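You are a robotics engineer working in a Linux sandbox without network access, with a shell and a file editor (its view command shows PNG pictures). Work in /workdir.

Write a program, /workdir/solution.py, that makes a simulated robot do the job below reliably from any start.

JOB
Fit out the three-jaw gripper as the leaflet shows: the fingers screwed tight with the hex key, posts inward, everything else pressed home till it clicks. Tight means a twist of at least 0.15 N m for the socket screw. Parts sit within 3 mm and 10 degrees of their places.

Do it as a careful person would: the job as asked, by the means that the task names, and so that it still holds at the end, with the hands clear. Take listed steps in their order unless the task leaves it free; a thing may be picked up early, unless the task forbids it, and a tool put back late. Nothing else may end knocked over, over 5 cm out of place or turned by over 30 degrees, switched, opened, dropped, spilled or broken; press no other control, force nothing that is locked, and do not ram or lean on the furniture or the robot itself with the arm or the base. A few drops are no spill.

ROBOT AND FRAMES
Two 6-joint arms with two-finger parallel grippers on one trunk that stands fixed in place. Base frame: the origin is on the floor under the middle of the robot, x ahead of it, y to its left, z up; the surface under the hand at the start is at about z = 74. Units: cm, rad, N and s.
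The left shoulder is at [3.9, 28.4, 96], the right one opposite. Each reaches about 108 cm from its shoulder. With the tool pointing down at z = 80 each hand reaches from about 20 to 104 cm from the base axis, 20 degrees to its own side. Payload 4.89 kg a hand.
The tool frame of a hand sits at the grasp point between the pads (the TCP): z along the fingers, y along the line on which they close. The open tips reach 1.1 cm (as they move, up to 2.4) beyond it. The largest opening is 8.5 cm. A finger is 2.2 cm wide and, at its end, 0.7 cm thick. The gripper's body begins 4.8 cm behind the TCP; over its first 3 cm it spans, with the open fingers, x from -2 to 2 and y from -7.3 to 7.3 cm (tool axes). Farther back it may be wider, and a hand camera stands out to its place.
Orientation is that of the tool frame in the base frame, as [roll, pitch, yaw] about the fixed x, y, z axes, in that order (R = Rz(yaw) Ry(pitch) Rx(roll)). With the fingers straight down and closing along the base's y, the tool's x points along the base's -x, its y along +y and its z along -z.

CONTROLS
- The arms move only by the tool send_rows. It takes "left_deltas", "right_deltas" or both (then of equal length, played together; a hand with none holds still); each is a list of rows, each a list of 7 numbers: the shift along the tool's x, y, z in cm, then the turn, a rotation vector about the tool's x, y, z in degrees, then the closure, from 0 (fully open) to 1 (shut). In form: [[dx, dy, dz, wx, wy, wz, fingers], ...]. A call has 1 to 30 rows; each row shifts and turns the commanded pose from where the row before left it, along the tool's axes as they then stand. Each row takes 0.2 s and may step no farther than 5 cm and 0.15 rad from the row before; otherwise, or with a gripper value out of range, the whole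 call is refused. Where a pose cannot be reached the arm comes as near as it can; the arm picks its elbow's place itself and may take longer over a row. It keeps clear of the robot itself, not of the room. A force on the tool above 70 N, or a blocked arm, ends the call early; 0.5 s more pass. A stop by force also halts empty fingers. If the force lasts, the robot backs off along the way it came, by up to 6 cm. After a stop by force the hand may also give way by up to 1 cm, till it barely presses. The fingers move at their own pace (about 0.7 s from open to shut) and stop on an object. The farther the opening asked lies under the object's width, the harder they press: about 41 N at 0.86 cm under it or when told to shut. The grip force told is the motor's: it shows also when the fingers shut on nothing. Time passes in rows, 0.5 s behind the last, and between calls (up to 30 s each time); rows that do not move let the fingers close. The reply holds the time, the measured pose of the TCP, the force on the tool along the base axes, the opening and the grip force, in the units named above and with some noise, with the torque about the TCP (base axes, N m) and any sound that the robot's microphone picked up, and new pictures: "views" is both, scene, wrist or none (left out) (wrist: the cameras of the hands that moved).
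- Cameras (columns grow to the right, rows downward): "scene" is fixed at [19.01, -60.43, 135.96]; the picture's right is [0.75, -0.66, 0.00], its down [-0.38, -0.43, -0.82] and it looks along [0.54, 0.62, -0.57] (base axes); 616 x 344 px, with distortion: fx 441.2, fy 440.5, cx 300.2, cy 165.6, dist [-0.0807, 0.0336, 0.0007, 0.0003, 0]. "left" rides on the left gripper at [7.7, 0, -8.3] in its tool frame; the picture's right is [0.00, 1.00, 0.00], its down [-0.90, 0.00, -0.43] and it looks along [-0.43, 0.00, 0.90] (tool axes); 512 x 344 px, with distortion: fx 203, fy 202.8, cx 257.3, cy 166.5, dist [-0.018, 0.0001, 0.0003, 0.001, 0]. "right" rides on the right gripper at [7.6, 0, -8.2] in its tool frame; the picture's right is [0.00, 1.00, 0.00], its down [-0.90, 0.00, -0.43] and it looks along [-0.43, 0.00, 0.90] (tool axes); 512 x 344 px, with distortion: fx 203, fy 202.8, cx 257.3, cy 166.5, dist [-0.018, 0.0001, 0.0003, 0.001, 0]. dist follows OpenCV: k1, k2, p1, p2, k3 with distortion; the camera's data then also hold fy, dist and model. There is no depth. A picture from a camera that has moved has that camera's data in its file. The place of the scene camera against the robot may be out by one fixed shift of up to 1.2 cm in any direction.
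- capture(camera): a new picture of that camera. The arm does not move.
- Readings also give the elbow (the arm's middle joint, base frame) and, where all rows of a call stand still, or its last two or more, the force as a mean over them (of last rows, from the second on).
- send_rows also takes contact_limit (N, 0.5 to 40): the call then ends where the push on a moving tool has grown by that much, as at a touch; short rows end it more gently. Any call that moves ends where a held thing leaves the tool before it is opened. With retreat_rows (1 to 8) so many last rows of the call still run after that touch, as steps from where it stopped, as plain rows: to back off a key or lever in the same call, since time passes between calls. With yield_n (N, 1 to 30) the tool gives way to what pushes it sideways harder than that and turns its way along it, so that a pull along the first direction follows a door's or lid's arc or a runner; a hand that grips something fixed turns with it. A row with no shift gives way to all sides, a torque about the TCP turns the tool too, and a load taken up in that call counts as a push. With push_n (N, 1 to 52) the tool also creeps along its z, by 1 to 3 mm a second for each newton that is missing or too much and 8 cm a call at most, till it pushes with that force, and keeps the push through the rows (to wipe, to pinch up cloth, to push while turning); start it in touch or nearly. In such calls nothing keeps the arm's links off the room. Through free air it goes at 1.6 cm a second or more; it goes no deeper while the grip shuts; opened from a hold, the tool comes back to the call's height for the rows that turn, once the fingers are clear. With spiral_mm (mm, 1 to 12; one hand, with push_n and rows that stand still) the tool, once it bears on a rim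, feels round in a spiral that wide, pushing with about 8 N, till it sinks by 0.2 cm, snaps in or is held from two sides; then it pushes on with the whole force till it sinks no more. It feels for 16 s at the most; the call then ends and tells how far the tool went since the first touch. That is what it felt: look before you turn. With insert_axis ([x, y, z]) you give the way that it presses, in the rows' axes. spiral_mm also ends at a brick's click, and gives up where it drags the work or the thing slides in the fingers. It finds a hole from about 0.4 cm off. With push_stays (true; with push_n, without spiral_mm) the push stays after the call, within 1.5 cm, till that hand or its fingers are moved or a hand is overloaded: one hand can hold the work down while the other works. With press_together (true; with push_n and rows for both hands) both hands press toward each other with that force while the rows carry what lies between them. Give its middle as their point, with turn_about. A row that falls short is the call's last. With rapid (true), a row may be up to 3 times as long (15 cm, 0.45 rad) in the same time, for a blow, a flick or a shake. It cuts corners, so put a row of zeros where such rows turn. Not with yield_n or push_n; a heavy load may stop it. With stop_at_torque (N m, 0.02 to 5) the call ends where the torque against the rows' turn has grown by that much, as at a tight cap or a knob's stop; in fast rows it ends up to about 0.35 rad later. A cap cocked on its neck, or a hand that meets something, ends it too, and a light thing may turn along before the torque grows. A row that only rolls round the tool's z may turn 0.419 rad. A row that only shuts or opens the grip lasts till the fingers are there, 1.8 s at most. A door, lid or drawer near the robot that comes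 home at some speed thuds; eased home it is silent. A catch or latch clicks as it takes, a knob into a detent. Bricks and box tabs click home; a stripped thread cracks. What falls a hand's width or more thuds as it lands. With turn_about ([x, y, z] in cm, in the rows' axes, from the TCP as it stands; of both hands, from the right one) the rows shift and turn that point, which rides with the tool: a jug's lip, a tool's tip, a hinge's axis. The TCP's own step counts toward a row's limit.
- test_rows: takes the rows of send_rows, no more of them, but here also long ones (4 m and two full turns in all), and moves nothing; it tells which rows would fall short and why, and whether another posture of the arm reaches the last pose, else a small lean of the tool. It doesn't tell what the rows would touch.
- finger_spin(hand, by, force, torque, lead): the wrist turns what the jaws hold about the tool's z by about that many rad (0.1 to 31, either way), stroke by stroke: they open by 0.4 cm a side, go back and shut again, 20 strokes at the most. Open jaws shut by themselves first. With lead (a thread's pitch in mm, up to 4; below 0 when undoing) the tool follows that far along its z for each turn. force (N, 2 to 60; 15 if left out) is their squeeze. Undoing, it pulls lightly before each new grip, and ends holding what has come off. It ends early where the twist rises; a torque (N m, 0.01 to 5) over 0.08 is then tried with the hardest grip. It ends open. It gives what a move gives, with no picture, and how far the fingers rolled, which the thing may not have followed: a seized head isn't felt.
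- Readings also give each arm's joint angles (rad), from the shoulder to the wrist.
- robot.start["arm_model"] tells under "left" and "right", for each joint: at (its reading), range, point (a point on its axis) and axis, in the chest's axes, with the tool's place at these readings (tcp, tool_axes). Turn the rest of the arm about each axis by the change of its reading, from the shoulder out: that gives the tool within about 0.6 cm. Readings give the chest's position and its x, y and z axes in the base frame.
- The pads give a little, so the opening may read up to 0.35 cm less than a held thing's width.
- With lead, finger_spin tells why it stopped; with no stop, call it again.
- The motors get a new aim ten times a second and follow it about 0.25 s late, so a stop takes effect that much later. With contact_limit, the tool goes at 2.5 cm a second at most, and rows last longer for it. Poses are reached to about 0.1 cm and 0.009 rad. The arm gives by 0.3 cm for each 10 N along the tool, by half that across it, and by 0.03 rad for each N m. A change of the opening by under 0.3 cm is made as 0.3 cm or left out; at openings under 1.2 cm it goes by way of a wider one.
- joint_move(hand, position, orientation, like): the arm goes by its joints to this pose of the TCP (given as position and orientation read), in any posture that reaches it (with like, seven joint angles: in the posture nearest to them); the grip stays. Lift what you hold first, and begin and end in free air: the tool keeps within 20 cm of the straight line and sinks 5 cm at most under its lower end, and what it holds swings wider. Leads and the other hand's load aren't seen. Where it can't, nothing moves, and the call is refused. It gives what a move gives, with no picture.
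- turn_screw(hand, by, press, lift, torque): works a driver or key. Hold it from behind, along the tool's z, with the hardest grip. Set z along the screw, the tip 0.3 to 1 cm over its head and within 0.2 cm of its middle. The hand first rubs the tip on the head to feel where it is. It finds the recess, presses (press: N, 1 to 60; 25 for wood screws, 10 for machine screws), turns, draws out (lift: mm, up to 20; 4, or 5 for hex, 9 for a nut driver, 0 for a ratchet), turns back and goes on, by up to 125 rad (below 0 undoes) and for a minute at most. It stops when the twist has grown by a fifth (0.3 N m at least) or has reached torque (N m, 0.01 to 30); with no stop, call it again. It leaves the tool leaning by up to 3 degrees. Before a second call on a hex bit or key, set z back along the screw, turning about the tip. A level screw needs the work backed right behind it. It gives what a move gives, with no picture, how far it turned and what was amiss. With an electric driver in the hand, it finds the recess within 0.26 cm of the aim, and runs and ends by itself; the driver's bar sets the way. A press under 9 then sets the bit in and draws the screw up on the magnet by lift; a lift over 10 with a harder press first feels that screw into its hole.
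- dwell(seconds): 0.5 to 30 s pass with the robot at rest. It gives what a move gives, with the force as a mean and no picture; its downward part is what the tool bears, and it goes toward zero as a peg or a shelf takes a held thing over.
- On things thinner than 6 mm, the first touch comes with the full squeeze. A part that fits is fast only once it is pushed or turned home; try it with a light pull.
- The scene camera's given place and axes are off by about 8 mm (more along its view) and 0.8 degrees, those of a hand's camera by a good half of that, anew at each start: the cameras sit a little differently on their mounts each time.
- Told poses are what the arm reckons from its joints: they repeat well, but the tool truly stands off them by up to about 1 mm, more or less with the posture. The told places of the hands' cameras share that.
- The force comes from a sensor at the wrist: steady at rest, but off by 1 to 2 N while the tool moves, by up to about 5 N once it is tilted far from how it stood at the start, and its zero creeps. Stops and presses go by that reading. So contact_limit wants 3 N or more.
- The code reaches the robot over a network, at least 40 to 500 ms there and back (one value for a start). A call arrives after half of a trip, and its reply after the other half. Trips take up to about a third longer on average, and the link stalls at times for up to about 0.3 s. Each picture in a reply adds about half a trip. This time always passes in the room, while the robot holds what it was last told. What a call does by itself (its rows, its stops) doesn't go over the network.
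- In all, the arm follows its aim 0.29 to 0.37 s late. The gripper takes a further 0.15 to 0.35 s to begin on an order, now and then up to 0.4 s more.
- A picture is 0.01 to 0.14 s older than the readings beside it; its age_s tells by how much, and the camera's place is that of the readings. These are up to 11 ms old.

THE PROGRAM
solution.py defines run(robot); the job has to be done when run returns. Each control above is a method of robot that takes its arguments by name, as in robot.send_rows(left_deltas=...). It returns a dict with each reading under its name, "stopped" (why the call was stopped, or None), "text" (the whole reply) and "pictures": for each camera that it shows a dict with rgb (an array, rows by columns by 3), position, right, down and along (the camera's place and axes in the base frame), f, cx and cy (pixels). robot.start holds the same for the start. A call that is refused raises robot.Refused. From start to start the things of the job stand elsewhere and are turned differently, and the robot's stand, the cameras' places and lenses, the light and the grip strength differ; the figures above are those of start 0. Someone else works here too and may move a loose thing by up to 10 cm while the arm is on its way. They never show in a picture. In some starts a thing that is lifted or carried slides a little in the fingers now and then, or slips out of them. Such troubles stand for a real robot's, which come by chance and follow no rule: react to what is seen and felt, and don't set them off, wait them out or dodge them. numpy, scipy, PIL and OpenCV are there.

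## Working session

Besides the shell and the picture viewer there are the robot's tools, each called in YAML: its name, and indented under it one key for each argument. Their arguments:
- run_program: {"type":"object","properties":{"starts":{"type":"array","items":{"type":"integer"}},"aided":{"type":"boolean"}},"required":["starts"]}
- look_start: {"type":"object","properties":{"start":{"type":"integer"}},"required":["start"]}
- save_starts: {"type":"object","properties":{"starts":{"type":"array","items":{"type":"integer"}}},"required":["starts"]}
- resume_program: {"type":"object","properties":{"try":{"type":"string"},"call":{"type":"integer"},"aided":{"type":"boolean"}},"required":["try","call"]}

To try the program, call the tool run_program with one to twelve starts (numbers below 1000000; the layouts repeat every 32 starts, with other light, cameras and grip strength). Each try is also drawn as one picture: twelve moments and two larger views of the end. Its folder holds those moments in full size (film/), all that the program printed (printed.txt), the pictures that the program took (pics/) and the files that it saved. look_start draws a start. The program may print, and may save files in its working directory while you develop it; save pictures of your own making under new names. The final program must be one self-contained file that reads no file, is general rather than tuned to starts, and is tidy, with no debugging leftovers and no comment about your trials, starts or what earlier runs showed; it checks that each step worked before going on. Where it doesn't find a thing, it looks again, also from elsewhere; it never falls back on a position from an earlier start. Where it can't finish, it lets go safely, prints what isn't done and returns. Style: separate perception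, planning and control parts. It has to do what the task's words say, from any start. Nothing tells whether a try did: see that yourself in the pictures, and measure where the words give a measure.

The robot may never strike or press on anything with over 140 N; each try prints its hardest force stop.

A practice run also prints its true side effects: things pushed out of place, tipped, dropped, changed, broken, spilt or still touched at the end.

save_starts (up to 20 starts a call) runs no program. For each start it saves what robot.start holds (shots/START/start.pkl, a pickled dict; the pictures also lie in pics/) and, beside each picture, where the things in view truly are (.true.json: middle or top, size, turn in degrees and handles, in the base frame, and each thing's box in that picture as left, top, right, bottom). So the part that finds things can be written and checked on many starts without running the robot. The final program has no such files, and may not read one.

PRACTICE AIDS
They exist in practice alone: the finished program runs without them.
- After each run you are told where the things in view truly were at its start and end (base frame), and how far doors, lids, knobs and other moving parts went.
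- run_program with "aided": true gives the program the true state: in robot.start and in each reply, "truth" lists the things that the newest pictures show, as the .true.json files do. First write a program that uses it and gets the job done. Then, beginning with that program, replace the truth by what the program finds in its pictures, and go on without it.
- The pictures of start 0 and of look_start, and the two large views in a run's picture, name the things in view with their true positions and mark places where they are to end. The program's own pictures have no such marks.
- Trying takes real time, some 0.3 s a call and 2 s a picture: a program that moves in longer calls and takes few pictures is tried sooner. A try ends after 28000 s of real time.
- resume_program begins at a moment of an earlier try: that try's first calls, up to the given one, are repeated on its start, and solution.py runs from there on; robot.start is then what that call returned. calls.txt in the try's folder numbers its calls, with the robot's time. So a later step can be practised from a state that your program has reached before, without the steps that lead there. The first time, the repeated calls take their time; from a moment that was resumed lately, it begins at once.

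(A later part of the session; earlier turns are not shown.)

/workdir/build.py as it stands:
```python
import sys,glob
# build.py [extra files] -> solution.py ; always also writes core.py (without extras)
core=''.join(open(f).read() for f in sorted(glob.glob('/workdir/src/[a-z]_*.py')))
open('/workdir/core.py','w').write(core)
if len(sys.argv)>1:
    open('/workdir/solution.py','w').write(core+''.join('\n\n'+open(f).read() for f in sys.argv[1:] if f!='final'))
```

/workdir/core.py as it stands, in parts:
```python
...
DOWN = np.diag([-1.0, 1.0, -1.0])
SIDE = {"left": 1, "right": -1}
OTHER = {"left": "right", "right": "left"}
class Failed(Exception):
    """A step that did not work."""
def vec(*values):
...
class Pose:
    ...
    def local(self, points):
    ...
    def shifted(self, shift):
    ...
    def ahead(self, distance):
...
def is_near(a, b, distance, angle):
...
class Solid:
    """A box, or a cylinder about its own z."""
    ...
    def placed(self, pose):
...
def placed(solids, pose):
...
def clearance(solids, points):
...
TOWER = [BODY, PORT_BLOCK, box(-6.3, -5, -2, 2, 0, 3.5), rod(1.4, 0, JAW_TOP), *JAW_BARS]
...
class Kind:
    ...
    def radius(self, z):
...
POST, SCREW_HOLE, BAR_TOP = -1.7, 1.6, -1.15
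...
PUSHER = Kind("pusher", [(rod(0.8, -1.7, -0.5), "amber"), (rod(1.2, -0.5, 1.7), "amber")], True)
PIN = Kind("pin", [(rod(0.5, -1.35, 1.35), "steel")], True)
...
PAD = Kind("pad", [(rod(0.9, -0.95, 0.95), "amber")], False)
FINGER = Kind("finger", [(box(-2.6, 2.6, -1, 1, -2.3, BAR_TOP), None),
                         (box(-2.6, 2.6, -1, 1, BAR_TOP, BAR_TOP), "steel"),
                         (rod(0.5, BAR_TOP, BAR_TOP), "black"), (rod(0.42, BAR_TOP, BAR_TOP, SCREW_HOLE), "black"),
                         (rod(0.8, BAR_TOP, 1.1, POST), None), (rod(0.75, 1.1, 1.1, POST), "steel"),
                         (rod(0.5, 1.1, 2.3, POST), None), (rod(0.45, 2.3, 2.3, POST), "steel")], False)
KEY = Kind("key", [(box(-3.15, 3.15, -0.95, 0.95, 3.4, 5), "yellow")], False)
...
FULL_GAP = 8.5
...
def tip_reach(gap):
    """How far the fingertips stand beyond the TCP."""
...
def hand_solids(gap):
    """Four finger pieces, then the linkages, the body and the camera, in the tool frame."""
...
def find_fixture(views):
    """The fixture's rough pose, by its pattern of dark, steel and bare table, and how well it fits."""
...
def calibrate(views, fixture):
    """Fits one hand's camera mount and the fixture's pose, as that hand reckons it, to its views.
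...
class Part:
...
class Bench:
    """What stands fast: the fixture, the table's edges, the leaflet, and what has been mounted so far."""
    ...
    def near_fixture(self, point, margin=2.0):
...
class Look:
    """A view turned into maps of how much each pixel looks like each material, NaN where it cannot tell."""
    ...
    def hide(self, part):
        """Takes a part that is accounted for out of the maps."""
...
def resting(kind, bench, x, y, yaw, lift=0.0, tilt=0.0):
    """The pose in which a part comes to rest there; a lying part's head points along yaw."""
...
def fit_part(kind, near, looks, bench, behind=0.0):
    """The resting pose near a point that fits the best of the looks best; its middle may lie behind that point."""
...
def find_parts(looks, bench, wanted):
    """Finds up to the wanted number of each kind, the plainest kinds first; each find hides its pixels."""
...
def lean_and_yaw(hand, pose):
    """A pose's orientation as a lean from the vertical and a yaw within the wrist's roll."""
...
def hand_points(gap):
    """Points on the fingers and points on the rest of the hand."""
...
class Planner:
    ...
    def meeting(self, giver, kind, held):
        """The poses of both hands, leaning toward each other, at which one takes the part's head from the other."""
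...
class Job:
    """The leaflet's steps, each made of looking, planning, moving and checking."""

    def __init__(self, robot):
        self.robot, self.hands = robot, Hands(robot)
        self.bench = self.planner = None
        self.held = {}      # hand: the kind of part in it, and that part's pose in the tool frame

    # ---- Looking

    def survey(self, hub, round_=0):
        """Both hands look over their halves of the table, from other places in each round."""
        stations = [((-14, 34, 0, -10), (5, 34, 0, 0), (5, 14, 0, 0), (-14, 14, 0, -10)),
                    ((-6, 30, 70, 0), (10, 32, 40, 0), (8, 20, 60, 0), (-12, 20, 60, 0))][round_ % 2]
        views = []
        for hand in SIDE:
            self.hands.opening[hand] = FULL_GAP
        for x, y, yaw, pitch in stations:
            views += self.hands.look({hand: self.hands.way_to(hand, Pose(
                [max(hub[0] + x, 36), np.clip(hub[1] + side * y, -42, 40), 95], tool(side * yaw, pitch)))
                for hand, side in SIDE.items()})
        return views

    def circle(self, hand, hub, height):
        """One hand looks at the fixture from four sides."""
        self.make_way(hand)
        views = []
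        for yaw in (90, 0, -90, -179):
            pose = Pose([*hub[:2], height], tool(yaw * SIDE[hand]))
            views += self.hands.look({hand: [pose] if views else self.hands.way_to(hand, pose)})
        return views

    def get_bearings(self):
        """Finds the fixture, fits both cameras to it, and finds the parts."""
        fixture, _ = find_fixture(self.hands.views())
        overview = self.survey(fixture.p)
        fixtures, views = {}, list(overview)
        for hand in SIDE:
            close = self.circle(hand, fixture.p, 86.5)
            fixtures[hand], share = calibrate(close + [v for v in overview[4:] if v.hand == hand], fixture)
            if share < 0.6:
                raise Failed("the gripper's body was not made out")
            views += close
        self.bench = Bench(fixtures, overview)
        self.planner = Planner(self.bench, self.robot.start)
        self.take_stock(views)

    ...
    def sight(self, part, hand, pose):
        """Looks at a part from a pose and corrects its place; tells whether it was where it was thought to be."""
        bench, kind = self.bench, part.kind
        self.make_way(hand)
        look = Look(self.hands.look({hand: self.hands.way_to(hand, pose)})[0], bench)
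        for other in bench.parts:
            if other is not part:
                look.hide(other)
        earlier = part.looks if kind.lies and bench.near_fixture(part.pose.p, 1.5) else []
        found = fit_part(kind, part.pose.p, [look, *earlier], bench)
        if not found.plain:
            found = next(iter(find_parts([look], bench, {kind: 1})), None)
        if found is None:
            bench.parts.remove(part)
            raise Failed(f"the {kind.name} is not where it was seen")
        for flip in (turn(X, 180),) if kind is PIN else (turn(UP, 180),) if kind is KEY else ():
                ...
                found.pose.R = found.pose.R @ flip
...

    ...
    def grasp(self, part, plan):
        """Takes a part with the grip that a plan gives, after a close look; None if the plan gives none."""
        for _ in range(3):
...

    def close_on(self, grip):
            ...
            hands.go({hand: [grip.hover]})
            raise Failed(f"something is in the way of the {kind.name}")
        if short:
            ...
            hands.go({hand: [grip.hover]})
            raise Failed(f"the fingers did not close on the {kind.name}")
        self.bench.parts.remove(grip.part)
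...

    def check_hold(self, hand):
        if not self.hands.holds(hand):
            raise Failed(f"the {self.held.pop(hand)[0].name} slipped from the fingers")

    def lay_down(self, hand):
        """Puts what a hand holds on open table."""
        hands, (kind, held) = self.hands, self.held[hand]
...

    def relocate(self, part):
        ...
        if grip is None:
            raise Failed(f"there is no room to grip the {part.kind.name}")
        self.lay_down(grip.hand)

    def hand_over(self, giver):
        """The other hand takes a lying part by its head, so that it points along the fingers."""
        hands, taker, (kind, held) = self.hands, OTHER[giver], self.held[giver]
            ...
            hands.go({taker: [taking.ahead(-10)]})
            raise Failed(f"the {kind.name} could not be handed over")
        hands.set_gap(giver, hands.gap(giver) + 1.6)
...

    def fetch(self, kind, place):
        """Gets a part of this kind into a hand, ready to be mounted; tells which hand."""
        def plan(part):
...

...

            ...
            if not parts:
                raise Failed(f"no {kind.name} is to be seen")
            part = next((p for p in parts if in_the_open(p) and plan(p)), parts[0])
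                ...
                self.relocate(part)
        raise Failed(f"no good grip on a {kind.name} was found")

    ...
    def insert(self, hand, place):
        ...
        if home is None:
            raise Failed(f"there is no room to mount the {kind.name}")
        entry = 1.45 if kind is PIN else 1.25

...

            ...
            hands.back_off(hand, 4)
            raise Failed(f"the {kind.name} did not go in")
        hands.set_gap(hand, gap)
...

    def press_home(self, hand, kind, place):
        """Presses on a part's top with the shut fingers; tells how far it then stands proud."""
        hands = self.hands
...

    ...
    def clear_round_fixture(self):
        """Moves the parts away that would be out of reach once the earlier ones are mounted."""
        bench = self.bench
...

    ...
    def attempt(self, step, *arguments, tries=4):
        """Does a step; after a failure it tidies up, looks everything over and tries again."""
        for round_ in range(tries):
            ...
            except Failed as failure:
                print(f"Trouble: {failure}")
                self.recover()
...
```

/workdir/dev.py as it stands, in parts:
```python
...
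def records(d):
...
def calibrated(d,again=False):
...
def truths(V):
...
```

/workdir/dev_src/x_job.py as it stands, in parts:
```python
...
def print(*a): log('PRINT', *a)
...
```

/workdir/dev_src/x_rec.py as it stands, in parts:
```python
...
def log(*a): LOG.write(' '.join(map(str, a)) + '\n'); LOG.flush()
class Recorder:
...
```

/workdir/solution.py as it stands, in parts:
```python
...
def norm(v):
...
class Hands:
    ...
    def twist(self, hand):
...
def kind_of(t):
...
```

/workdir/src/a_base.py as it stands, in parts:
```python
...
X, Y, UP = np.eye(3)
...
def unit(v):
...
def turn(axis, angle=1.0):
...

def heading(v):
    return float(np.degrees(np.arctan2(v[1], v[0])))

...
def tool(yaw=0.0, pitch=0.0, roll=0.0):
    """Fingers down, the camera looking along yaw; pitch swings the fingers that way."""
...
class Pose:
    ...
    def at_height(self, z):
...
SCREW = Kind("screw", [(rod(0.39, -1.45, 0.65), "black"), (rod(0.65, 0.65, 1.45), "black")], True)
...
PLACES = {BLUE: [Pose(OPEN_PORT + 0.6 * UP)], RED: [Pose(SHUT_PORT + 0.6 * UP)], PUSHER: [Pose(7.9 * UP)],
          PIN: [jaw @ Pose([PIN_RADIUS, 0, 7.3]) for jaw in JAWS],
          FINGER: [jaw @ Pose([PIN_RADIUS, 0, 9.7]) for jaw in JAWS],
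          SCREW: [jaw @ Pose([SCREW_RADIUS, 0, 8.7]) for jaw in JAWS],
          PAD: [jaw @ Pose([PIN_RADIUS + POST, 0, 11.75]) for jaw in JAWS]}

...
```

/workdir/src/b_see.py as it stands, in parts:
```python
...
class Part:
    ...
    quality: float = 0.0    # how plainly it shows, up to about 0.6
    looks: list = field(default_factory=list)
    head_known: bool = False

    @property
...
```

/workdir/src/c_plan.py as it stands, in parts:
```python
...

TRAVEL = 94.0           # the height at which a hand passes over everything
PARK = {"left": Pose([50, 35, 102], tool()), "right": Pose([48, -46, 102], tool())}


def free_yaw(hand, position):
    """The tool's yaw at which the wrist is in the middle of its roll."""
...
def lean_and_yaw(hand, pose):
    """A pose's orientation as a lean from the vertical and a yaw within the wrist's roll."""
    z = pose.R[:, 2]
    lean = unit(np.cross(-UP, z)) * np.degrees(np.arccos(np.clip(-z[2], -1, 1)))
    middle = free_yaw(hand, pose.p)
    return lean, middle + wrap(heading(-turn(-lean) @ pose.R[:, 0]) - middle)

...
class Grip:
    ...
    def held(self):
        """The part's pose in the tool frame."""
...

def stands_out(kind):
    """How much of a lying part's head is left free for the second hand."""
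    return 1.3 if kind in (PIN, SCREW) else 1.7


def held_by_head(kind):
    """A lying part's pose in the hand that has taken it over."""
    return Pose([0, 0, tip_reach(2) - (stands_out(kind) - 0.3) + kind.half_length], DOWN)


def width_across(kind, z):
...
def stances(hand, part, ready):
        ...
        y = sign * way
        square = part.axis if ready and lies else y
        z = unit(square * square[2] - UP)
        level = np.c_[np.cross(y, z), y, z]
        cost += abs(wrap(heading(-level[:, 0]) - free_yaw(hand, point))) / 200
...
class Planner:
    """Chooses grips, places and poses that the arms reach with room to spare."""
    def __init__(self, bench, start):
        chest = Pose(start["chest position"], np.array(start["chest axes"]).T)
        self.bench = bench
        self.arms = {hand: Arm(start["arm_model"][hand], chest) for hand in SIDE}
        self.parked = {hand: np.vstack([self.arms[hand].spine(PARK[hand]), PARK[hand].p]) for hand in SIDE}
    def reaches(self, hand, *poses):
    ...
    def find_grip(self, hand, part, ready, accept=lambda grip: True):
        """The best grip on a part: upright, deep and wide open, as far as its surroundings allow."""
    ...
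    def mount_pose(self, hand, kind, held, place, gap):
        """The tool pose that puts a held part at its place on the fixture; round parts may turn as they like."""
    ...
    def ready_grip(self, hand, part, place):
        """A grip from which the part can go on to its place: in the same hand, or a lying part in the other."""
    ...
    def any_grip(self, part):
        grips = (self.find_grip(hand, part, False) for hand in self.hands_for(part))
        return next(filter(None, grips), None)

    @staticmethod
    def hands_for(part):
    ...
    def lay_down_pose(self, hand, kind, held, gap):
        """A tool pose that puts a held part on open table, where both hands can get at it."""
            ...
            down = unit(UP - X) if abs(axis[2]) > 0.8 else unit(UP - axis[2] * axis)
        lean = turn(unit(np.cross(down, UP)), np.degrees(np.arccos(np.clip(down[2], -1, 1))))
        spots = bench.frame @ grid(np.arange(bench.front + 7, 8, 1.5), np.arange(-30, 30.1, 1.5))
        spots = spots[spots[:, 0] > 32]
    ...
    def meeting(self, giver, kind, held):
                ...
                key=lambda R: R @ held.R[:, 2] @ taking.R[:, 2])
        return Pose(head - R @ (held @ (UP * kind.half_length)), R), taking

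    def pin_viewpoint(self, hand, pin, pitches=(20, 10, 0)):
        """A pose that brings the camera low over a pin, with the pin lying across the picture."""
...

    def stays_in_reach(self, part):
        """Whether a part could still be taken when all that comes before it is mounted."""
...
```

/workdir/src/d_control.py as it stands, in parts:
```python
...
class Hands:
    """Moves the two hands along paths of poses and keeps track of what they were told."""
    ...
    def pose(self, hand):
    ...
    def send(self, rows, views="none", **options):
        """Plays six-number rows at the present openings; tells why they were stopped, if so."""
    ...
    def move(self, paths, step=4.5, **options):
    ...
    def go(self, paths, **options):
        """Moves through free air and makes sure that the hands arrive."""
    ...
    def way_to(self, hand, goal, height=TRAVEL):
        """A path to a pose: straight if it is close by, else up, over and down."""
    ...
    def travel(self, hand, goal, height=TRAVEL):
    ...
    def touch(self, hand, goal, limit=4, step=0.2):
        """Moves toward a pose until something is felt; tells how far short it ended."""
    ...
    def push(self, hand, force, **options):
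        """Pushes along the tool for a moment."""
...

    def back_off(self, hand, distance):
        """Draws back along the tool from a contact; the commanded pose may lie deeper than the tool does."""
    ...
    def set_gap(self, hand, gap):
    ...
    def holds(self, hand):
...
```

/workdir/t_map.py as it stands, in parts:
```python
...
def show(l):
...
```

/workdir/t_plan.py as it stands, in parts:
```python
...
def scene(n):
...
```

```bash
cd /workdir && python3 - <<'E'
import re
def sub(f,a,b,n=1):
    s=open(f).read(); assert s.count(a)>=1,(f,a); open(f,'w').write(s.replace(a,b) if n==0 else s.replace(a,b,n))
A,B,C,D,E_='src/a_base.py','src/b_see.py','src/c_plan.py','src/d_control.py','src/e_job.py'
sub(A,'0, 11.75])','0, 11.6])')
sub(A,'''def heading(v):''','''def swing(a, b):
    """The turn vector that takes one direction to another by the shortest way."""
    return unit(np.cross(a, b)) * np.degrees(np.arccos(np.clip(a @ b, -1, 1)))


def heading(v):''')
sub(B,'''    looks: list = field(default_factory=list)
    head_known: bool = False
''','''    looks: list = field(default_factory=list)
''')
sub(C,'''    z = pose.R[:, 2]
    lean = unit(np.cross(-UP, z)) * np.degrees(np.arccos(np.clip(-z[2], -1, 1)))
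    middle = free_yaw(hand, pose.p)
''','''    lean, middle = swing(-UP, pose.R[:, 2]), free_yaw(hand, pose.p)
''')
sub(C,'''        lean = turn(unit(np.cross(down, UP)), np.degrees(np.arccos(np.clip(down[2], -1, 1))))
''','''        lean = turn(swing(down, UP))
''')
sub(C,'''        square = part.axis if ready and lies else y
        z = unit(square * square[2] - UP)
''','''        square = part.axis if ready and lies and part.kind is not SCREW else y
        z = unit(square * square[2] - UP)
''')
sub(C,'''        return Pose(head - R @ (held @ (UP * kind.half_length)), R), taking
''','''        R = turn(swing(R @ held.R[:, 2], -taking.R[:, 2])) @ R
        return Pose(head - R @ (held @ (UP * kind.half_length)), R), taking
''')
s=open(C).read()
i=s.index('    def pin_viewpoint'); j=s.index('    def stays_in_reach')
s=s[:i]+'''    def turns_screw(self, hand, place):
        """Whether a hand can work the key over a screw."""
        above = Pose(self.bench.frame @ place.p, tool(free_yaw(hand, self.bench.frame @ place.p)))
        return self.reaches(hand, above.at_height(KEY_TRAVEL), above.at_height(KEY_TRAVEL - 6))

    def key_grip(self, key, place):
        """A grip on the key by a hand that can turn this screw, and as many of the others as may be."""
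        hands = sorted(self.hands_for(key), key=lambda hand: -sum(self.turns_screw(hand, p) for p in PLACES[SCREW]))
        return first(self.find_grip(hand, key, True) for hand in hands if self.turns_screw(hand, place))

'''+s[j:]
s=s.replace('''        grips = (self.find_grip(hand, part, False) for hand in self.hands_for(part))
        return next(filter(None, grips), None)
''','''        return first(self.find_grip(hand, part, False) for hand in self.hands_for(part))
''')
s=s.replace('''TRAVEL = 94.0           # the height at which a hand passes over everything
''','''TRAVEL = 94.0           # the height at which a hand passes over everything
KEY_TRAVEL = 99.0       # the same with the key in it
''')
s=s.replace('''def free_yaw(''','''def first(choices):
    return next(filter(None, choices), None)


def free_yaw(''',1)
open(C,'w').write(s)
E
python3 build.py && cat t_plan.py | head -70
```

```text
from t_det import *
ALL=pickle.load(open('allp.pkl','rb')); HUB=pickle.load(open('hubs.pkl','rb'))
LEAF=pickle.load(open('leaf.pkl','rb'))
DET=pickle.load(open('det.pkl','rb'))
def scene(n):
    B=Bench.__new__(Bench); h=HUB[n]; h=vec(47.5+5*round((h[0]-47.5)/5),2+5*round((h[1]-2)/5),74)
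    B.frame=Pose(h); B.fixtures={k:B.frame for k in SIDE}; B.front,B.back,B.left,B.right=-26.5,25,59.5,-60.5; B.mounted=[]; B.parts=[]
    slab = box(0, 33, -21.5, 21.5, -0.8, 0.3).placed(Pose(R=turn(Y, -55)))
    B.leaflet=placed([slab, box(-0.2, 20, -22, 22, 0, 0.6)], B.frame@Pose([15,0,0]))
    if n in LEAF: B.leaflet=[Solid(Pose(p,R),h) for p,R,h in LEAF[n]]
    for name,L in ALL.items():
        k=kind_of({'name':name})
        for t in L if k else []:
            if t[0]!=n: continue
            if k.lies:
                p=resting(k,B,t[1],t[2],t[4]+180)
                if abs(p.p[2]-t[3])>0.15 or abs(t[5]-90)>15: p=Pose(t[1:4],turn(UP,t[4]+180)@turn(Y,t[5]))
            else: p=Pose(t[1:4],turn(UP,t[4]))
            B.parts.append(Part(k,p,0.5))
    if n in DET: B.parts=[Part(NAME[k.split()[0]],Pose(p,R),q) for k,p,R,q in DET[n][1]]; B.frame=Pose(*DET[n][0]); B.fixtures={k:B.frame for k in SIDE}
    return B,Planner(B,pickle.load(open(f'shots/{n}/start.pkl','rb')))
if __name__=='__main__':
  for n in map(int,sys.argv[1:]):
    B,P=scene(n); t0=time.time(); out=[]
    for p in list(B.parts):
        if clearance(TOWER,B.frame.local(p.pose.p))<5:
            B.mounted=[Part(k,B.frame@pl) for k in list(PLACES)[:list(PLACES).index(p.kind)+1] for pl in PLACES[k]]; keep=B.parts; B.parts=[]
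            ok=any(P.find_grip(h,p,True) for h in SIDE); B.mounted=[]; B.parts=keep
            if ok: continue
            g=P.any_grip(p); d=f'{p.kind.name[:3]}@{B.frame.local(p.pose.p).round(1)[:2]}'
            B.parts.remove(p)
            if g is None: out.append('EARLY '+d+f' yaw{heading(p.axis):.0f} NO GRIP'); continue
            q=P.lay_down_pose(g.hand,p.kind,g.held,g.opening); B.parts.append(Part(p.kind,q@g.held))
            out.append('early '+d+f' lean{np.degrees(np.arccos(-g.pose.R[2,2])):.0f} w{g.width:.1f}+{g.opening-g.width:.1f}')
    for kind,places in PLACES.items():
        for place in places:
            c=[p for p in B.parts if p.kind is kind]
            if not c: out.append(kind.name+' missing'); B.mounted.append(Part(kind,B.frame@place)); continue
            p=c[0]; t1=time.time()
            g=next(filter(None,(P.ready_grip(h,p,place) for h in P.hands_for(p))),None)
            d=f'{kind.name[:3]}@{B.frame.local(p.pose.p).round().astype(int)[:2]}'
            if kind is PIN and not B.near_fixture(p.pose.p,1):
                v=P.pin_viewpoint(P.hands_for(p)[0],p)
                if v is None: out.append(d+' noview')
                elif 0: out.append(d+' view%d'%round(np.degrees(np.arccos(-v.R[2,2]))))
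            if g is None:
                g=P.any_grip(p)
                if g is None: out.append(d+' NO GRIP')
                else:
                    B.parts.remove(p); q=P.lay_down_pose(g.hand,kind,g.held,g.opening); B.parts.append(p)
                    out.append(d+f' reloc {g.hand[0]} lean{np.degrees(np.arccos(-g.pose.R[2,2])):.0f} w{g.width:.1f}+{g.opening-g.width:.1f}')
            elif g.hand!=P.hands_for(p)[0]:
                out.append(d+f' {g.hand[0]}{"!" if g.hand!=P.hands_for(p)[0] else ""} lean{np.degrees(np.arccos(-g.pose.R[2,2])):.0f} +{g.opening-g.width:.1f}')
            if g and kind.lies and g.ready:
                a,b=P.meeting(g.hand,kind,g.held)
                if P.arms[g.hand].spine(a) is None or P.arms[OTHER[g.hand]].spine(b) is None: out.append('NO MEETING')
            B.parts.remove(p); B.mounted.append(Part(kind,B.frame@place))
    print(n,B.frame.p[:2],'%.0fs'%(time.time()-t0),' | '.join(out))
```

```bash
cd /workdir && sed -i '/if kind is PIN and not B.near/,+3d' t_plan.py && cat > t_keyreach.py <<'E'
from t_plan import *
for n in range(32):
    B,P=scene(n); k=[p for p in B.parts if p.kind is KEY]
    B.parts=[p for p in B.parts if p.kind in (KEY,PAD)]
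    r={h[0]:''.join('y' if P.turns_screw(h,pl) else '-' for pl in PLACES[SCREW])+(' K' if k and P.find_grip(h,k[0],True) else ' -') for h in SIDE}
    g=[P.key_grip(k[0],pl) for pl in PLACES[SCREW]] if k else []
    print(n,B.frame.p[:2].round(1),r,[x and x.hand[0] for x in g], g and g[0] and (g[0].pose.p.round(1),round(g[0].opening,1)))
B,P=scene(3)
for kind in (SCREW,PIN,PUSHER):
  for yaw in (30,210):
    B.parts=[]; p=Part(kind,resting(kind,B,40,20,yaw)); g=P.find_grip('left',p,True); a,b=P.meeting('left',kind,g.held)
    w=2*kind.radius(kind.half_length)
    S=placed(hand_solids(g.width),a); pts=[b@q for q in hand_points(round(w+1.8,1))]
    S2=placed(hand_solids(g.width+1.6),a); pts2=[b@q for q in hand_points(round(w,1))]
    print(kind.name,yaw,g.pose.p.round(2),g.held.p.round(2),lean_and_yaw('left',a),[clearance(S,q).min().round(2) for q in pts],[clearance(S2,q).min().round(2) for q in pts2])
E
time python3 t_keyreach.py
```

```text
0 [72.5 -3. ] {'l': 'yyy -', 'r': 'yyy K'} ['r', 'r', 'r'] (array([ 75.3, -26.3,  84.8]), np.float64(3.5))
1 [62.5 -3. ] {'l': 'yyy -', 'r': 'yyy K'} ['r', 'r', 'r'] (array([ 55. , -37.5,  84.8]), np.float64(3.5))
2 [47.5  2. ] {'l': 'yyy -', 'r': 'yyy K'} ['r', 'r', 'r'] (array([ 41.5, -35.3,  84.8]), np.float64(3.5))
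3 [57.5  2. ] {'l': 'yyy -', 'r': 'yyy -'} [] []
4 [52.6 -3. ] {'l': 'yyy K', 'r': 'yyy K'} ['r', 'r', 'r'] (array([ 38.4, -28.9,  84.8]), np.float64(3.5))
5 [62.5  7. ] {'l': 'yyy -', 'r': 'yyy K'} ['r', 'r', 'r'] (array([ 50.9, -29.9,  84.8]), np.float64(3.5))
6 [52.4  2. ] {'l': 'yyy K', 'r': 'yyy K'} ['r', 'r', 'r'] (array([ 36.2, -29.1,  84.8]), np.float64(3.5))
7 [47.5  2. ] {'l': 'yyy K', 'r': 'yyy K'} ['r', 'r', 'r'] (array([ 31.5, -24.6,  84.8]), np.float64(3.5))
8 [57.5 -3. ] {'l': 'yyy K', 'r': 'yyy K'} ['r', 'r', 'r'] (array([ 55.6, -25.1,  84.8]), np.float64(3.5))
9 [47.5 -2.9] {'l': 'yyy -', 'r': 'yyy K'} ['r', 'r', 'r'] (array([ 38.5, -37.6,  84.8]), np.float64(3.5))
10 [52.5  2. ] {'l': 'yyy -', 'r': 'yyy K'} ['r', 'r', 'r'] (array([ 49.3, -30.5,  84.8]), np.float64(3.5))
11 [47.5 -3. ] {'l': 'yyy -', 'r': 'yyy -'} [] []
12 [62.5 -3. ] {'l': 'yyy -', 'r': 'yyy K'} ['r', 'r', 'r'] (array([ 65. , -38.8,  84.8]), np.float64(3.5))
13 [47.5 -3. ] {'l': 'yyy -', 'r': 'yyy -'} [] []
14 [57.5 -3. ] {'l': 'yyy -', 'r': 'yyy -'} [] []
15 [52.5  2. ] {'l': 'yyy -', 'r': 'yyy K'} ['r', 'r', 'r'] (array([ 58.8, -30. ,  84.8]), np.float64(3.5))
16 [52.5  2. ] {'l': 'yyy -', 'r': 'yyy K'} ['r', 'r', 'r'] (array([ 50.9, -30.8,  84.8]), np.float64(3.5))
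17 [67.5  2. ] {'l': 'yyy -', 'r': 'yyy K'} ['r', 'r', 'r'] (array([ 67. , -34.8,  84.8]), np.float64(3.5))
18 [77.5 11.9] {'l': 'yyy K', 'r': '--y K'} ['l', 'l', 'l'] (array([ 62.5, -22.2,  84.8]), np.float64(3.5))
19 [52.5 -3. ] {'l': 'yyy K', 'r': 'yyy K'} ['r', 'r', 'r'] (array([ 41.7, -27.3,  84.8]), np.float64(3.5))
20 [52.5  2.1] {'l': 'yyy -', 'r': 'yyy K'} ['r', 'r', 'r'] (array([ 50.5, -38.1,  84.8]), np.float64(3.5))
21 [52.5  2.1] {'l': 'yyy -', 'r': 'yyy K'} ['r', 'r', 'r'] (array([ 50.4, -34.7,  84.8]), np.float64(3.5))
22 [47.5  2. ] {'l': 'yyy -', 'r': 'yyy -'} [] []
23 [57.5  2. ] {'l': 'yyy -', 'r': 'yyy K'} ['r', 'r', 'r'] (array([ 56.7, -29.8,  84.8]), np.float64(3.5))
24 [72.5 -3. ] {'l': 'yyy -', 'r': 'yyy -'} [] []
25 [52.5 -3. ] {'l': 'yyy K', 'r': 'yyy K'} ['r', 'r', 'r'] (array([ 49. , -25.4,  84.8]), np.float64(3.5))
26 [62.5 -3. ] {'l': 'yyy -', 'r': 'yyy K'} ['r', 'r', 'r'] (array([ 67.5, -41.9,  84.8]), np.float64(3.5))
27 [52.5 -3. ] {'l': 'yyy -', 'r': 'yyy -'} [] []
28 [47.5 -3. ] {'l': 'yyy -', 'r': 'yyy K'} ['r', 'r', 'r'] (array([ 53.8, -33.6,  84.8]), np.float64(3.5))
29 [47.5  2. ] {'l': 'yyy K', 'r': 'yyy K'} ['r', 'r', 'r'] (array([ 40.8, -22.2,  84.8]), np.float64(3.5))
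30 [52.5 -3. ] {'l': 'yyy -', 'r': 'yyy K'} ['r', 'r', 'r'] (array([ 48. , -28.4,  84.8]), np.float64(3.5))
31 [52.5 -3. ] {'l': 'yyy -', 'r': 'yyy -'} [] []
screw 30 [39.18 19.53 76.45] [-0.94  0.    1.89] (array([-3.81572266e+01, -8.16085572e-16,  0.00000000e+00]), np.float64(-90.0)) [np.float64(0.08), np.float64(2.75)] [np.float64(0.15), np.float64(2.89)]
screw 210 [40.82 20.47 76.45] [0.94 0.   1.89] (array([-3.81572266e+01,  7.42867431e-16,  0.00000000e+00]), np.float64(90.00000000000003)) [np.float64(0.08), np.float64(0.87)] [np.float64(0.15), np.float64(1.05)]
pin 30 [39.09 19.48 76.52] [-1.05 -0.    2.02] (array([-4.50000000e+01, -4.86182197e-18,  0.00000000e+00]), np.float64(-90.00000002629038)) [np.float64(0.35), np.float64(3.45)] [np.float64(0.36), np.float64(3.4)]
pin 210 [40.91 20.52 76.52] [1.05 0.   2.02] (array([-4.50000000e+01,  5.33431753e-18,  0.00000000e+00]), np.float64(90.00000002884596)) [np.float64(0.35), np.float64(2.24)] [np.float64(0.36), np.float64(2.42)]
pusher 30 [39.05 19.45 76.5 ] [-1.1 -0.   1.3] (array([-4.50000000e+01, -4.86182197e-18,  0.00000000e+00]), np.float64(-90.00000002629037)) [np.float64(0.4), np.float64(3.42)] [np.float64(0.96), np.float64(3.37)]
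pusher 210 [40.95 20.55 76.5 ] [1.1 0.  1.3] (array([-4.50000000e+01,  5.33431753e-18,  0.00000000e+00]), np.float64(90.00000002884592)) [np.float64(0.4), np.float64(1.38)] [np.float64(0.96), np.float64(1.56)]
real	0m2.799s
user	0m2.796s
sys	0m0.092s
```

```bash
cd /workdir && python3 - <<'E'
def sub(f,a,b):
    s=open(f).read(); assert s.count(a)==1,(f,a,s.count(a)); open(f,'w').write(s.replace(a,b))
C,D='src/c_plan.py','src/d_control.py'
sub(C,'''def stands_out(kind):
    """How much of a lying part's head is left free for the second hand."""
    return 1.3 if kind in (PIN, SCREW) else 1.7


def held_by_head(kind):
    """A lying part's pose in the hand that has taken it over."""
    return Pose([0, 0, tip_reach(2) - (stands_out(kind) - 0.3) + kind.half_length], DOWN)
''','''def stands_out(kind):
    """How much of a lying part's head is left free for the second hand."""
    return {PIN: 1.3, SCREW: 1.45}.get(kind, 1.7)


def held_by_head(kind):
    """A lying part's pose in the hand that has taken it over."""
    depth = {PIN: 1.0, SCREW: 0.95}.get(kind, 1.4)
    return Pose([0, 0, tip_reach(2) - depth + kind.half_length], DOWN)
''')
sub(D,'''    def back_off(self''','''    def roll(self, hand, angle, pivot, pace=12, **options):
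        """Rolls the tool clockwise, as seen from above, about a point that rides with it."""
        count = int(np.ceil(abs(angle) / pace))
        stopped = self.send({hand: [vec(0, 0, 0, 0, 0, angle / count)] * count}, turn_about=pivot.tolist(), **options)
        self.aim[hand] = self.pose(hand)
        return stopped

    def back_off(self''')
E
cat > src/e_job.py <<'E'


# ======================================================================
# The job
# ======================================================================

TIGHT = 0.27            # N m, with a margin over the twist that is asked for


class Job:
    """The leaflet's steps, each made of looking, planning, moving and checking."""

    def __init__(self, robot):
        self.robot, self.hands = robot, Hands(robot)
        self.bench = self.planner = self.key_grip = None
        self.held = {}      # hand: the kind of part in it, and that part's pose in the tool frame

    # ---- Looking

    def survey(self, hub, round_=0):
        """Both hands look over their halves of the table, from other places in each round."""
        stations = [((-14, 34, 0, -10), (5, 34, 0, 0), (5, 14, 0, 0), (-14, 14, 0, -10)),
                    ((-6, 30, 70, 0), (10, 32, 40, 0), (8, 20, 60, 0), (-12, 20, 60, 0))][round_ % 2]
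        views = []
        for hand in SIDE:
            self.hands.opening[hand] = FULL_GAP
        for x, y, yaw, pitch in stations:
            views += self.hands.look({hand: self.hands.way_to(hand, Pose(
                [max(hub[0] + x, 36), np.clip(hub[1] + side * y, -42, 40), 95], tool(side * yaw, pitch)))
                for hand, side in SIDE.items()})
        return views

    def circle(self, hand, hub, height):
        """One hand looks at the fixture from four sides."""
        self.make_way(hand)
        views = []
        for yaw in (90, 0, -90, -179):
            pose = Pose([*hub[:2], height], tool(yaw * SIDE[hand]))
            views += self.hands.look({hand: [pose] if views else self.hands.way_to(hand, pose)})
        return views

    def get_bearings(self):
        """Finds the fixture, fits both cameras to it, and finds the parts."""
        fixture, _ = find_fixture(self.hands.views())
        overview = self.survey(fixture.p)
        fixtures, views = {}, list(overview)
        for hand in SIDE:
            close = self.circle(hand, fixture.p, 86.5)
            fixtures[hand], share = calibrate(close + [v for v in overview[4:] if v.hand == hand], fixture)
            if share < 0.6:
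                raise Failed("the gripper's body was not made out")
            views += close
        self.bench = Bench(fixtures, overview)
        self.planner = Planner(self.bench, self.robot.start)
        if not self.take_stock(views):
            self.take_stock(views + self.survey(fixture.p, 1))

    def take_stock(self, views):
        """Finds the loose parts; tells whether all of them showed."""
        bench = self.bench
        wanted = {kind: len(places) - sum(p.kind is kind for p in bench.mounted) for kind, places in PLACES.items()}
        bench.parts = find_parts([Look(view, bench) for view in views], bench, {KEY: 1, **wanted})
        return len(bench.parts) > sum(wanted.values())

    def search(self):
        """Looks for all the loose parts anew, and from more places if some do not show."""
        hub = self.bench.frame.p
        views = self.survey(hub) + self.circle("left", hub, 90.5)
        if not self.take_stock(views):
            self.take_stock(views + self.survey(hub, 1))

    def sight(self, part, hand, pose):
        """Looks at a part from a pose and corrects its place; tells whether it was where it was thought to be."""
        bench, kind = self.bench, part.kind
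        self.make_way(hand)
        look = Look(self.hands.look({hand: self.hands.way_to(hand, pose)})[0], bench)
        for other in bench.parts:
            if other is not part:
                look.hide(other)
        earlier = part.looks if kind.lies and bench.near_fixture(part.pose.p, 1.5) else []
        found = fit_part(kind, part.pose.p, [look, *earlier], bench)
        if not found.plain:
            found = first(find_parts([look], bench, {kind: 1}))
        if found is None:
            bench.parts.remove(part)
            raise Failed(f"the {kind.name} is not where it was seen")
        for flip in (turn(X, 180),) if kind is PIN else (turn(UP, 180),) if kind is KEY else ():
            if np.trace(found.pose.R.T @ part.pose.R) < np.trace((found.pose.R @ flip).T @ part.pose.R):
                found.pose.R = found.pose.R @ flip
        same = is_near(found.pose, part.pose, 0.6, 360 if kind is PAD else 20)
        part.pose, part.quality, part.looks = found.pose, found.quality, found.looks
        return same

    # ---- Handling

    def make_way(self, hand):
        other = OTHER[hand]
        if not is_near(self.hands.aim[other], PARK[other], 1, 5):
            self.hands.travel(other, PARK[other])

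    def grasp(self, part, plan):
        """Takes a part with the grip that a plan gives, after a close look; None if the plan gives none."""
        for _ in range(3):
            grip = plan(part)
            if grip is None:
                return None
            self.hands.opening[grip.hand] = grip.opening
            if self.sight(part, grip.hand, grip.hover):
                break
        grip = plan(part)
        if grip is not None:
            self.close_on(grip)
        return grip

    def close_on(self, grip):
        """Goes down to a part, to the very table for a thin one, takes it and lifts it."""
        hands, hand, kind = self.hands, grip.hand, grip.part.kind
        self.make_way(hand)
        hands.opening[hand] = grip.opening
        hands.go({hand: hands.way_to(hand, grip.hover) + [grip.pose.ahead(-5)]})
        beyond = 0.25 if kind in (PIN, SCREW) else 0
        short = hands.touch(hand, grip.pose.ahead(beyond), 4, 0.35)
        if short > beyond + 0.3:
            hands.go({hand: [grip.hover]})
            raise Failed(f"something is in the way of the {kind.name}")
        if short:
            hands.back_off(hand, 0.08)
        gap = hands.set_gap(hand, 0)
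        if not (abs(gap - grip.width) < 0.45 if grip.ready else gap > 0.4):
            hands.set_gap(hand, grip.opening)
            hands.go({hand: [grip.hover]})
            raise Failed(f"the fingers did not close on the {kind.name}")
        self.bench.parts.remove(grip.part)
        self.held[hand] = kind, grip.held
        if kind is KEY:
            self.key_grip = grip
        hands.go({hand: [grip.pose.ahead(-1.5), grip.hover]}, step=2.5)
        self.check_hold(hand)

    def check_hold(self, hand):
        if not self.hands.holds(hand):
            raise Failed(f"the {self.held.pop(hand)[0].name} slipped from the fingers")

    def lay_down(self, hand):
        """Puts what a hand holds on open table."""
        hands, (kind, held) = self.hands, self.held[hand]
        gap = min(hands.gap(hand) + 1.2, FULL_GAP)
        pose = self.planner.lay_down_pose(hand, kind, held, gap)
        self.make_way(hand)
        hands.travel(hand, pose.shifted(2 * UP))
        hands.touch(hand, pose.shifted(-0.6 * UP), 4, 0.25)
        self.check_hold(hand)
        lying = hands.pose(hand) @ held
        hands.move({hand: [hands.aim[hand].shifted(0.05 * UP)]})
        hands.set_gap(hand, gap)
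        del self.held[hand]
        hands.go({hand: [hands.aim[hand].shifted(8 * UP)]})
        yaw = heading(lying.R[:, 2 if kind.lies else 0])
        self.bench.parts.append(Part(kind, resting(kind, self.bench, *lying.p[:2], yaw), 1.0))

    def relocate(self, part):
        grip = self.grasp(part, self.planner.any_grip)
        if grip is None:
            raise Failed(f"there is no room to grip the {part.kind.name}")
        self.lay_down(grip.hand)

    def hand_over(self, giver):
        """The other hand takes a lying part by its head, so that it points along the fingers."""
        hands, taker, (kind, held) = self.hands, OTHER[giver], self.held[giver]
        giving, taking = self.planner.meeting(giver, kind, held)
        width = 2 * kind.radius(kind.half_length)
        hands.opening[taker] = width + 1.8
        hands.go({giver: hands.way_to(giver, giving.ahead(-4)) + [giving]})
        self.check_hold(giver)
        hands.go({taker: [taking.ahead(-10), taking.ahead(-2.5)]})
        blocked = hands.touch(taker, taking, 5, 0.4) > 0.3
        if blocked or abs(hands.set_gap(taker, 0) - width) > 0.35:
            hands.set_gap(taker, width + 1.8)
            hands.go({taker: [taking.ahead(-10)]})
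            raise Failed(f"the {kind.name} could not be handed over")
        hands.set_gap(giver, hands.gap(giver) + 1.6)
        del self.held[giver]
        self.held[taker] = kind, held_by_head(kind)
        hands.go({giver: [giving.ahead(-4).shifted(taking.R[:, 2]), giving.ahead(-12), PARK[giver]]})
        self.check_hold(taker)
        return taker

    def fetch(self, kind, place):
        """Gets a part of this kind into a hand, ready to be mounted; tells which hand."""
        def plan(part):
            if kind is SCREW and self.bench.near_fixture(part.pose.p, 1):
                return None     # which end is the head does not show against the dark plate
            return first(self.planner.ready_grip(hand, part, place) for hand in self.planner.hands_for(part))

        for _ in range(4):
            parts = sorted((p for p in self.bench.parts if p.kind is kind), key=lambda p: -p.quality)
            if not parts:
                raise Failed(f"no {kind.name} is to be seen")
            part = first(filter(plan, parts))
            if part is None:
                self.relocate(first(filter(self.planner.any_grip, parts)) or parts[0])
            elif grip := self.grasp(part, plan):
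                return self.hand_over(grip.hand) if kind.lies else grip.hand
        raise Failed(f"no good grip on a {kind.name} was found")

    # ---- Mounting

    def insert(self, hand, place):
        """Sets the held part into its place, feeling for it if need be, and lets go; gives the tool's pose there."""
        hands, (kind, held) = self.hands, self.held[hand]
        gap = hands.gap(hand) + 1.2
        home = self.planner.mount_pose(hand, kind, held, place, gap)
        if home is None:
            raise Failed(f"there is no room to mount the {kind.name}")
        entry = 1.45 if kind is PIN else 1.25

        def height():
            return hands.pose(hand).p[2] - home.p[2]

        hands.travel(hand, home.shifted((entry + 1) * UP))
        self.check_hold(hand)
        hands.touch(hand, home.shifted(-0.3 * UP))
        if height() > 0.45:
            hands.push(hand, 8 if kind in (FINGER, SCREW) else 14, spiral_mm=4)
        if height() > entry - 0.35:
            hands.back_off(hand, 4)
            raise Failed(f"the {kind.name} did not go in")
        hands.set_gap(hand, gap)
        del self.held[hand]
        hands.back_off(hand, 4)
        return home

    def press_home(self, hand, kind, place, R):
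        """Presses on a part's top with the shut fingers; tells how far it then stands proud."""
        hands = self.hands
        top = self.bench.fixtures[hand] @ place @ vec(POST * (kind is FINGER), 0, kind.half_length + tip_reach(0))
        pose = Pose(top, R)
        hands.go({hand: [pose.at_height(max(hands.aim[hand].p[2], top[2] + 2)), pose.shifted(2 * UP)]})
        hands.set_gap(hand, 0)
        hands.touch(hand, pose.shifted(-0.7 * UP))
        for force in (6,) if kind in (FINGER, SCREW) else (20, 34, 44):
            clicks = hands.clicks
            if hands.pose(hand).p[2] > top[2] - 0.45:
                hands.push(hand, force)
            if hands.clicks > clicks:
                break
        proud = hands.pose(hand).p[2] - top[2]
        hands.back_off(hand, 4)
        return proud

    def pull_out(self, hand, kind, held, home):
        """Tries a part with a light pull; tells whether it came out, in which case the hand holds it."""
        hands, width = self.hands, 2 * kind.radius(kind.half_length - 0.2)
        hands.set_gap(hand, width + 1.2)
        hands.go({hand: [home.shifted(2.5 * UP)]})
        hands.touch(hand, home)
        if hands.set_gap(hand, 0) < 0.4:
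            raise Failed(f"the {kind.name} is not in its place")
        if hands.touch(hand, hands.aim[hand].shifted(2 * UP), 10, 0.15) and hands.holds(hand):
            hands.set_gap(hand, width + 1.2)
            hands.back_off(hand, 4)
            return False
        self.held[hand] = kind, held
        hands.back_off(hand, 3)
        self.check_hold(hand)
        return True

    def mount(self, kind, place):
        """Mounts one part. A pin clicks one way round only, so one that stays loose is turned over."""
        for _ in range(4):
            hand = self.fetch(kind, place)
            held, clicks = self.held[hand][1], self.hands.clicks
            home = self.insert(hand, place)
            proud = self.press_home(hand, kind, place, home.R)
            if proud < -0.45:
                raise Failed(f"the {kind.name} is not in its place")
            seated = abs(proud) < 0.3 if kind in (FINGER, SCREW) else self.hands.clicks > clicks
            if kind is PIN and proud < 0.25:
                held = held @ Pose(R=turn(X, 180))
            if seated or not self.pull_out(hand, kind, held, home.shifted(max(proud, 0) * UP)):
                self.bench.mounted.append(Part(kind, self.bench.frame @ place))
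                return
            self.lay_down(hand)
        raise Failed(f"the {kind.name} does not go home")

    # ---- Screwing

    def take_key(self, place):
        """Gets the key into a hand that can turn this screw; tells which hand."""
        if self.held and not self.planner.turns_screw(self.key_grip.hand, place):
            self.put_key_back()
        if not self.held:
            key = first(part for part in self.bench.parts if part.kind is KEY)
            if not (key and self.grasp(key, lambda part: self.planner.key_grip(part, place))):
                raise Failed("the key cannot be taken")
        return self.key_grip.hand

    def put_key_back(self):
        hands, grip = self.hands, self.key_grip
        hand = grip.hand
        hands.travel(hand, grip.pose.shifted(5.5 * UP), KEY_TRAVEL)
        self.check_hold(hand)
        if hands.touch(hand, grip.pose.shifted(-0.3 * UP), 4, 0.35) > 2:
            hands.push(hand, 8, spiral_mm=8)
            hands.touch(hand, hands.aim[hand].at_height(grip.pose.p[2] - 0.3), 5, 0.35)
        if hands.pose(hand).p[2] > grip.pose.p[2] + 2:
            raise Failed("the key did not go into its holder")
        hands.set_gap(hand, grip.opening)
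        del self.held[hand]
        self.bench.parts.append(grip.part)
        hands.back_off(hand, 8)

    def recover(self):
        """Draws the hands back and puts down what they hold."""
        hands = self.hands
        for hand in SIDE:
            if not is_near(hands.aim[hand], PARK[hand], 1, 5):
                hands.back_off(hand, 3)
        for hand, (kind, _) in list(self.held.items()):
            if hands.holds(hand):
                self.put_key_back() if kind is KEY else self.lay_down(hand)
        self.held.clear()

    def clear_round_fixture(self):
        """Moves the parts away that would be out of reach once the earlier ones are mounted."""
        bench = self.bench
        for part in [p for p in bench.parts if clearance(TOWER, bench.frame.local(p.pose.p)) < 5]:
            if not self.planner.stays_in_reach(part):
                self.attempt(self.relocate, part, tries=1)

    def attempt(self, step, *arguments, tries=5):
        """Does a step; after a failure it tidies up, looks everything over and tries again."""
        for _ in range(tries):
            try:
                step(*arguments)
                return True
            except Failed as failure:
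                print(f"Trouble: {failure}")
                self.recover()
                self.search()
        return False
E
python3 build.py; grep -n "mounted screw" -B1 runs/019_start3/log.txt | cut -c1-150
cat > mkstate.py <<'E'
# mkstate.py rundir -> dev_src/x_state.py (bench + calibration for resumed tries)
from dev import *
import base64,zlib
d=sys.argv[1]; V,F,mount,_=calibrated(d)
ov=[v for v in V if v.tag=='bearings'][:8]
B=Bench(F,ov); st=records(d)[0][2]
ser=lambda s:(s.pose.p.tolist(),s.pose.R.tolist(),s.half.tolist())
S=dict(F={h:(F[h].p.tolist(),F[h].R.tolist()) for h in SIDE},M={h:(mount[h].p.tolist(),mount[h].R.tolist()) for h in SIDE},ends=[float(x) for x in (B.front,B.back,B.left,B.right)],leaf=[ser(s) for s in B.leaflet],
       start={k:st[k] for k in ('arm_model','chest position','chest axes')})
open('dev_src/x_state.py','w').write('STATE='+repr(S)+'''
def restore(job,mounted):
    B=Bench.__new__(Bench); A=np.array
    B.fixtures={h:Pose(p,A(R)) for h,(p,R) in STATE['F'].items()}; B.frame=Pose(np.mean([f.p for f in B.fixtures.values()],axis=0),B.fixtures['left'].R)
    B.front,B.back,B.left,B.right=STATE['ends']; B.leaflet=[Solid(Pose(p,A(R)),h) for p,R,h in STATE['leaf']]
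    B.mounted=[Part(k,B.frame@pl) for k,pls in PLACES.items() for pl in pls][:mounted]; B.parts=[]
    for h,(p,R) in STATE['M'].items(): job.hands.mount[h].p,job.hands.mount[h].R=A(p),A(R)
    job.bench=B; job.planner=Planner(B,STATE['start'])
''')
print([t for t in truths(V) if 'key' in t['name']])
E
python3 mkstate.py runs/019_start3; grep -n "^34[0-4] " runs/019_start3/calls.txt
```

```text
351-#272  t=725.9 {'views': 'wrist'} | r[1] [63.72, 1.83, 89.63] lean[0.1, -0.1] yaw14.6 F[0.3, 0.2, 1.1] Tz-0.03 g2.49/0.0 PIC58 
352:TRUE mounted screw [ 6.1 -0.   8.7] err [ 0.04  0.01 -0.  ] yaw 117.0 tilt 0
--
393-#306  t=821.5 {'views': 'wrist'} | r[1] [54.57, 7.24, 89.41] lean[-0.3, -0.2] yaw104.7 F[1.0, -0.1, 0.4] Tz-0.01 g2.44/0.0 PIC70 
394:TRUE mounted screw [-3.   5.3  8.7] err [-0.02 -0.02 -0.  ] yaw -92.0 tilt 0
--
436-#341  t=918.6 {'views': 'wrist'} | r[1] [54.54, -3.28, 89.42] lean[-0.3, -0.1] yaw44.9 F[0.6, 0.0, 0.2] Tz0.0 g2.49/0.0 PIC82 
437:TRUE mounted screw [-3.  -5.3  8.7] err [ 0.11  0.01 -0.  ] yaw 60.0 tilt 0
[{'name': 'tee-handle hex key', 'centre': [54.2, -37.5, 79.5], 'size': [6.4, 2.0, 10.0], 'yaw': 34.0, 'tilt': 0, 'foot_top_z': [74.5, 84.5]}, {'name': 'key holder', 'centre': [54.2, -37.5, 76.2], 'size': [5.6, 5.6, 4.5], 'yaw': -56.0, 'tilt': 0, 'foot_top_z': [74.0, 78.5]}]
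340:340 917.5 s send_rows
341:341 918.6 s send_rows
342:342 922.3 s send_rows
343:343 926.2 s send_rows
344:344 927.8 s send_rows
```

```bash
cd /workdir && cat > dev_src/x_dev.py <<'E'
def print(*a): log('PRINT', *a)
class Dev(Job):
    def true(s, kind, p):
        c = [t for t in s.robot.truth or [] if kind_of(t) is kind]
        return min(c, key=lambda t: norm(vec(*t['centre']) - p)) if c else None
    def tell(s, tag, kind, p):
        t = s.true(kind, p)
        log('TRUE', tag, kind.name, np.round(s.bench.frame.local(p), 1), *(('err', np.round(p - t['centre'], 2), 'yaw', t['yaw'], 'tilt', t['tilt']) if t else ('unseen',)))
    def sight(s, part, hand, pose):
        s.robot.tag = 'sight ' + part.kind.name
        same = super().sight(part, hand, pose); s.tell(f'sight same={same} q={part.quality:.2f} head={heading(part.axis):.0f}', part.kind, part.pose.p); return same
    def peek(s, hand, tag):
        s.robot.tag = tag; s.hands.reply = dict(s.hands.reply); s.robot.capture(camera=hand)
    def hand_over(s, giver):
        h = super().hand_over(giver); kind, held = s.held[h]; s.peek(h, 'in hand ' + kind.name); P = s.hands.pose(h); t = s.true(kind, P.p)
        log('HELD', kind.name, t and (np.round(P.local(vec(*t['centre'])) - held.p, 2), t['tilt'])); return h
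    def press_home(s, hand, kind, place, R):
        proud = super().press_home(hand, kind, place, R); s.peek(hand, 'mounted ' + kind.name); s.tell(f'pressed proud={proud:.2f}', kind, (s.bench.frame @ place).p); return proud
    def mount(s, kind, place):
        log('=====', kind.name); super().mount(kind, place)
    def take_stock(s, views):
        ok = super().take_stock(views); log('STOCK', ok, [(p.kind.name[:3], round(float(p.quality), 2)) for p in s.bench.parts]); return ok
    def search(s):
        s.robot.tag = 'search'; super().search()
    def get_bearings(s):
        s.robot.tag = 'bearings'; super().get_bearings()
        log('FRAME', {h: f.p.round(2) for h, f in s.bench.fixtures.items()})
        pickle.dump({h: (f.p, f.R, s.hands.mount[h].p, s.hands.mount[h].R, 1) for h, f in s.bench.fixtures.items()}, open('cal.pkl', 'wb'))
E
cat > dev_src/x_key.py <<'E'
def run(robot):
    robot = Recorder(robot); job = Dev(robot); restore(job, 12); H = job.hands
    job.bench.parts = [Part(KEY, Pose([54.2, -37.5, 79.5], turn(UP, 34)), 0.5)]
    try:
        for n, place in enumerate(PLACES[SCREW]):
            log('======= screw', n)
            hand = job.take_key(place)
            head = job.bench.fixtures[hand] @ place @ (UP * SCREW.half_length)
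            tip = job.key_grip.held @ (-5 * UP); log('tip', tip)
            tip = tip + [vec(0,0,0), vec(0.25,0,0), vec(0,0.15,0)][n]
            mid = free_yaw(hand, head)
            def over(yaw, lift, side=0): return Pose(head + lift * UP, tool(yaw)) @ Pose(side * Y - tip)
            def state(tag):
                job.peek(hand, 'key'); job.tell(tag, SCREW, head); job.tell(tag, KEY, head); log('   depth', round(top - H.pose(hand).p[2], 2), 'tip at', (H.pose(hand) @ tip - head).round(2))
            yaw = mid + 165
            H.travel(hand, over(yaw, 1.0, 0.55), KEY_TRAVEL); H.touch(hand, over(yaw, -1.2, 0.55)); top = H.pose(hand).p[2]; state('rim')
            H.back_off(hand, 0.6)
            for k in range(6):
                yaw = mid + 165 - 12 * k
                H.go({hand: [over(yaw, 0.5)] * 2}); H.touch(hand, over(yaw, -1.0)); state(f'peck {yaw:.0f}')
                if top - H.pose(hand).p[2] > 0.38: break
                H.push(hand, 7, spiral_mm=3); state(f'spiral {yaw:.0f}')
                if top - H.pose(hand).p[2] > 0.38: break
                H.back_off(hand, 0.6)
            else:
                log('NOT ENGAGED'); H.back_off(hand, 3); continue
            tip = H.pose(hand).local(vec(*head[:2], H.pose(hand).p[2] - tip[2])); log('tip', tip)
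            for stroke in range(12):
                now = lean_and_yaw(hand, H.pose(hand))[1]
                if H.roll(hand, now - (mid - 160), tip, push_n=4, stop_at_torque=0.1): break
                end = lean_and_yaw(hand, H.pose(hand))[1]; z = H.pose(hand).p[2]
                H.back_off(hand, 1.1)
                H.go({hand: [over(end + 300, 0).at_height(z + 1.0)]})
                H.touch(hand, over(end + 300, 0).at_height(z - 0.3)); log('   re-entry', round(H.pose(hand).p[2] - z, 2))
            state('stop')
            for i in range(14):
                H.roll(hand, 3, tip, pace=1.5)
                if H.twist(hand) > 0.3: break
            state('tight')
            for i in range(3): H.roll(hand, -2, tip)
            H.back_off(hand, 2); state('out')
        job.put_key_back(); job.peek('right', 'back'); job.tell('back', KEY, job.key_grip.part.pose.p)
    except Exception:
        log(traceback.format_exc())
E
python3 build.py dev_src/x_rec.py dev_src/x_dev.py dev_src/x_state.py dev_src/x_key.py && python3 -c "import ast;ast.parse(open('solution.py').read())"; (top -b -d 60 -n 5 > /tmp/top.txt &) 
```

```text
(no output)
```

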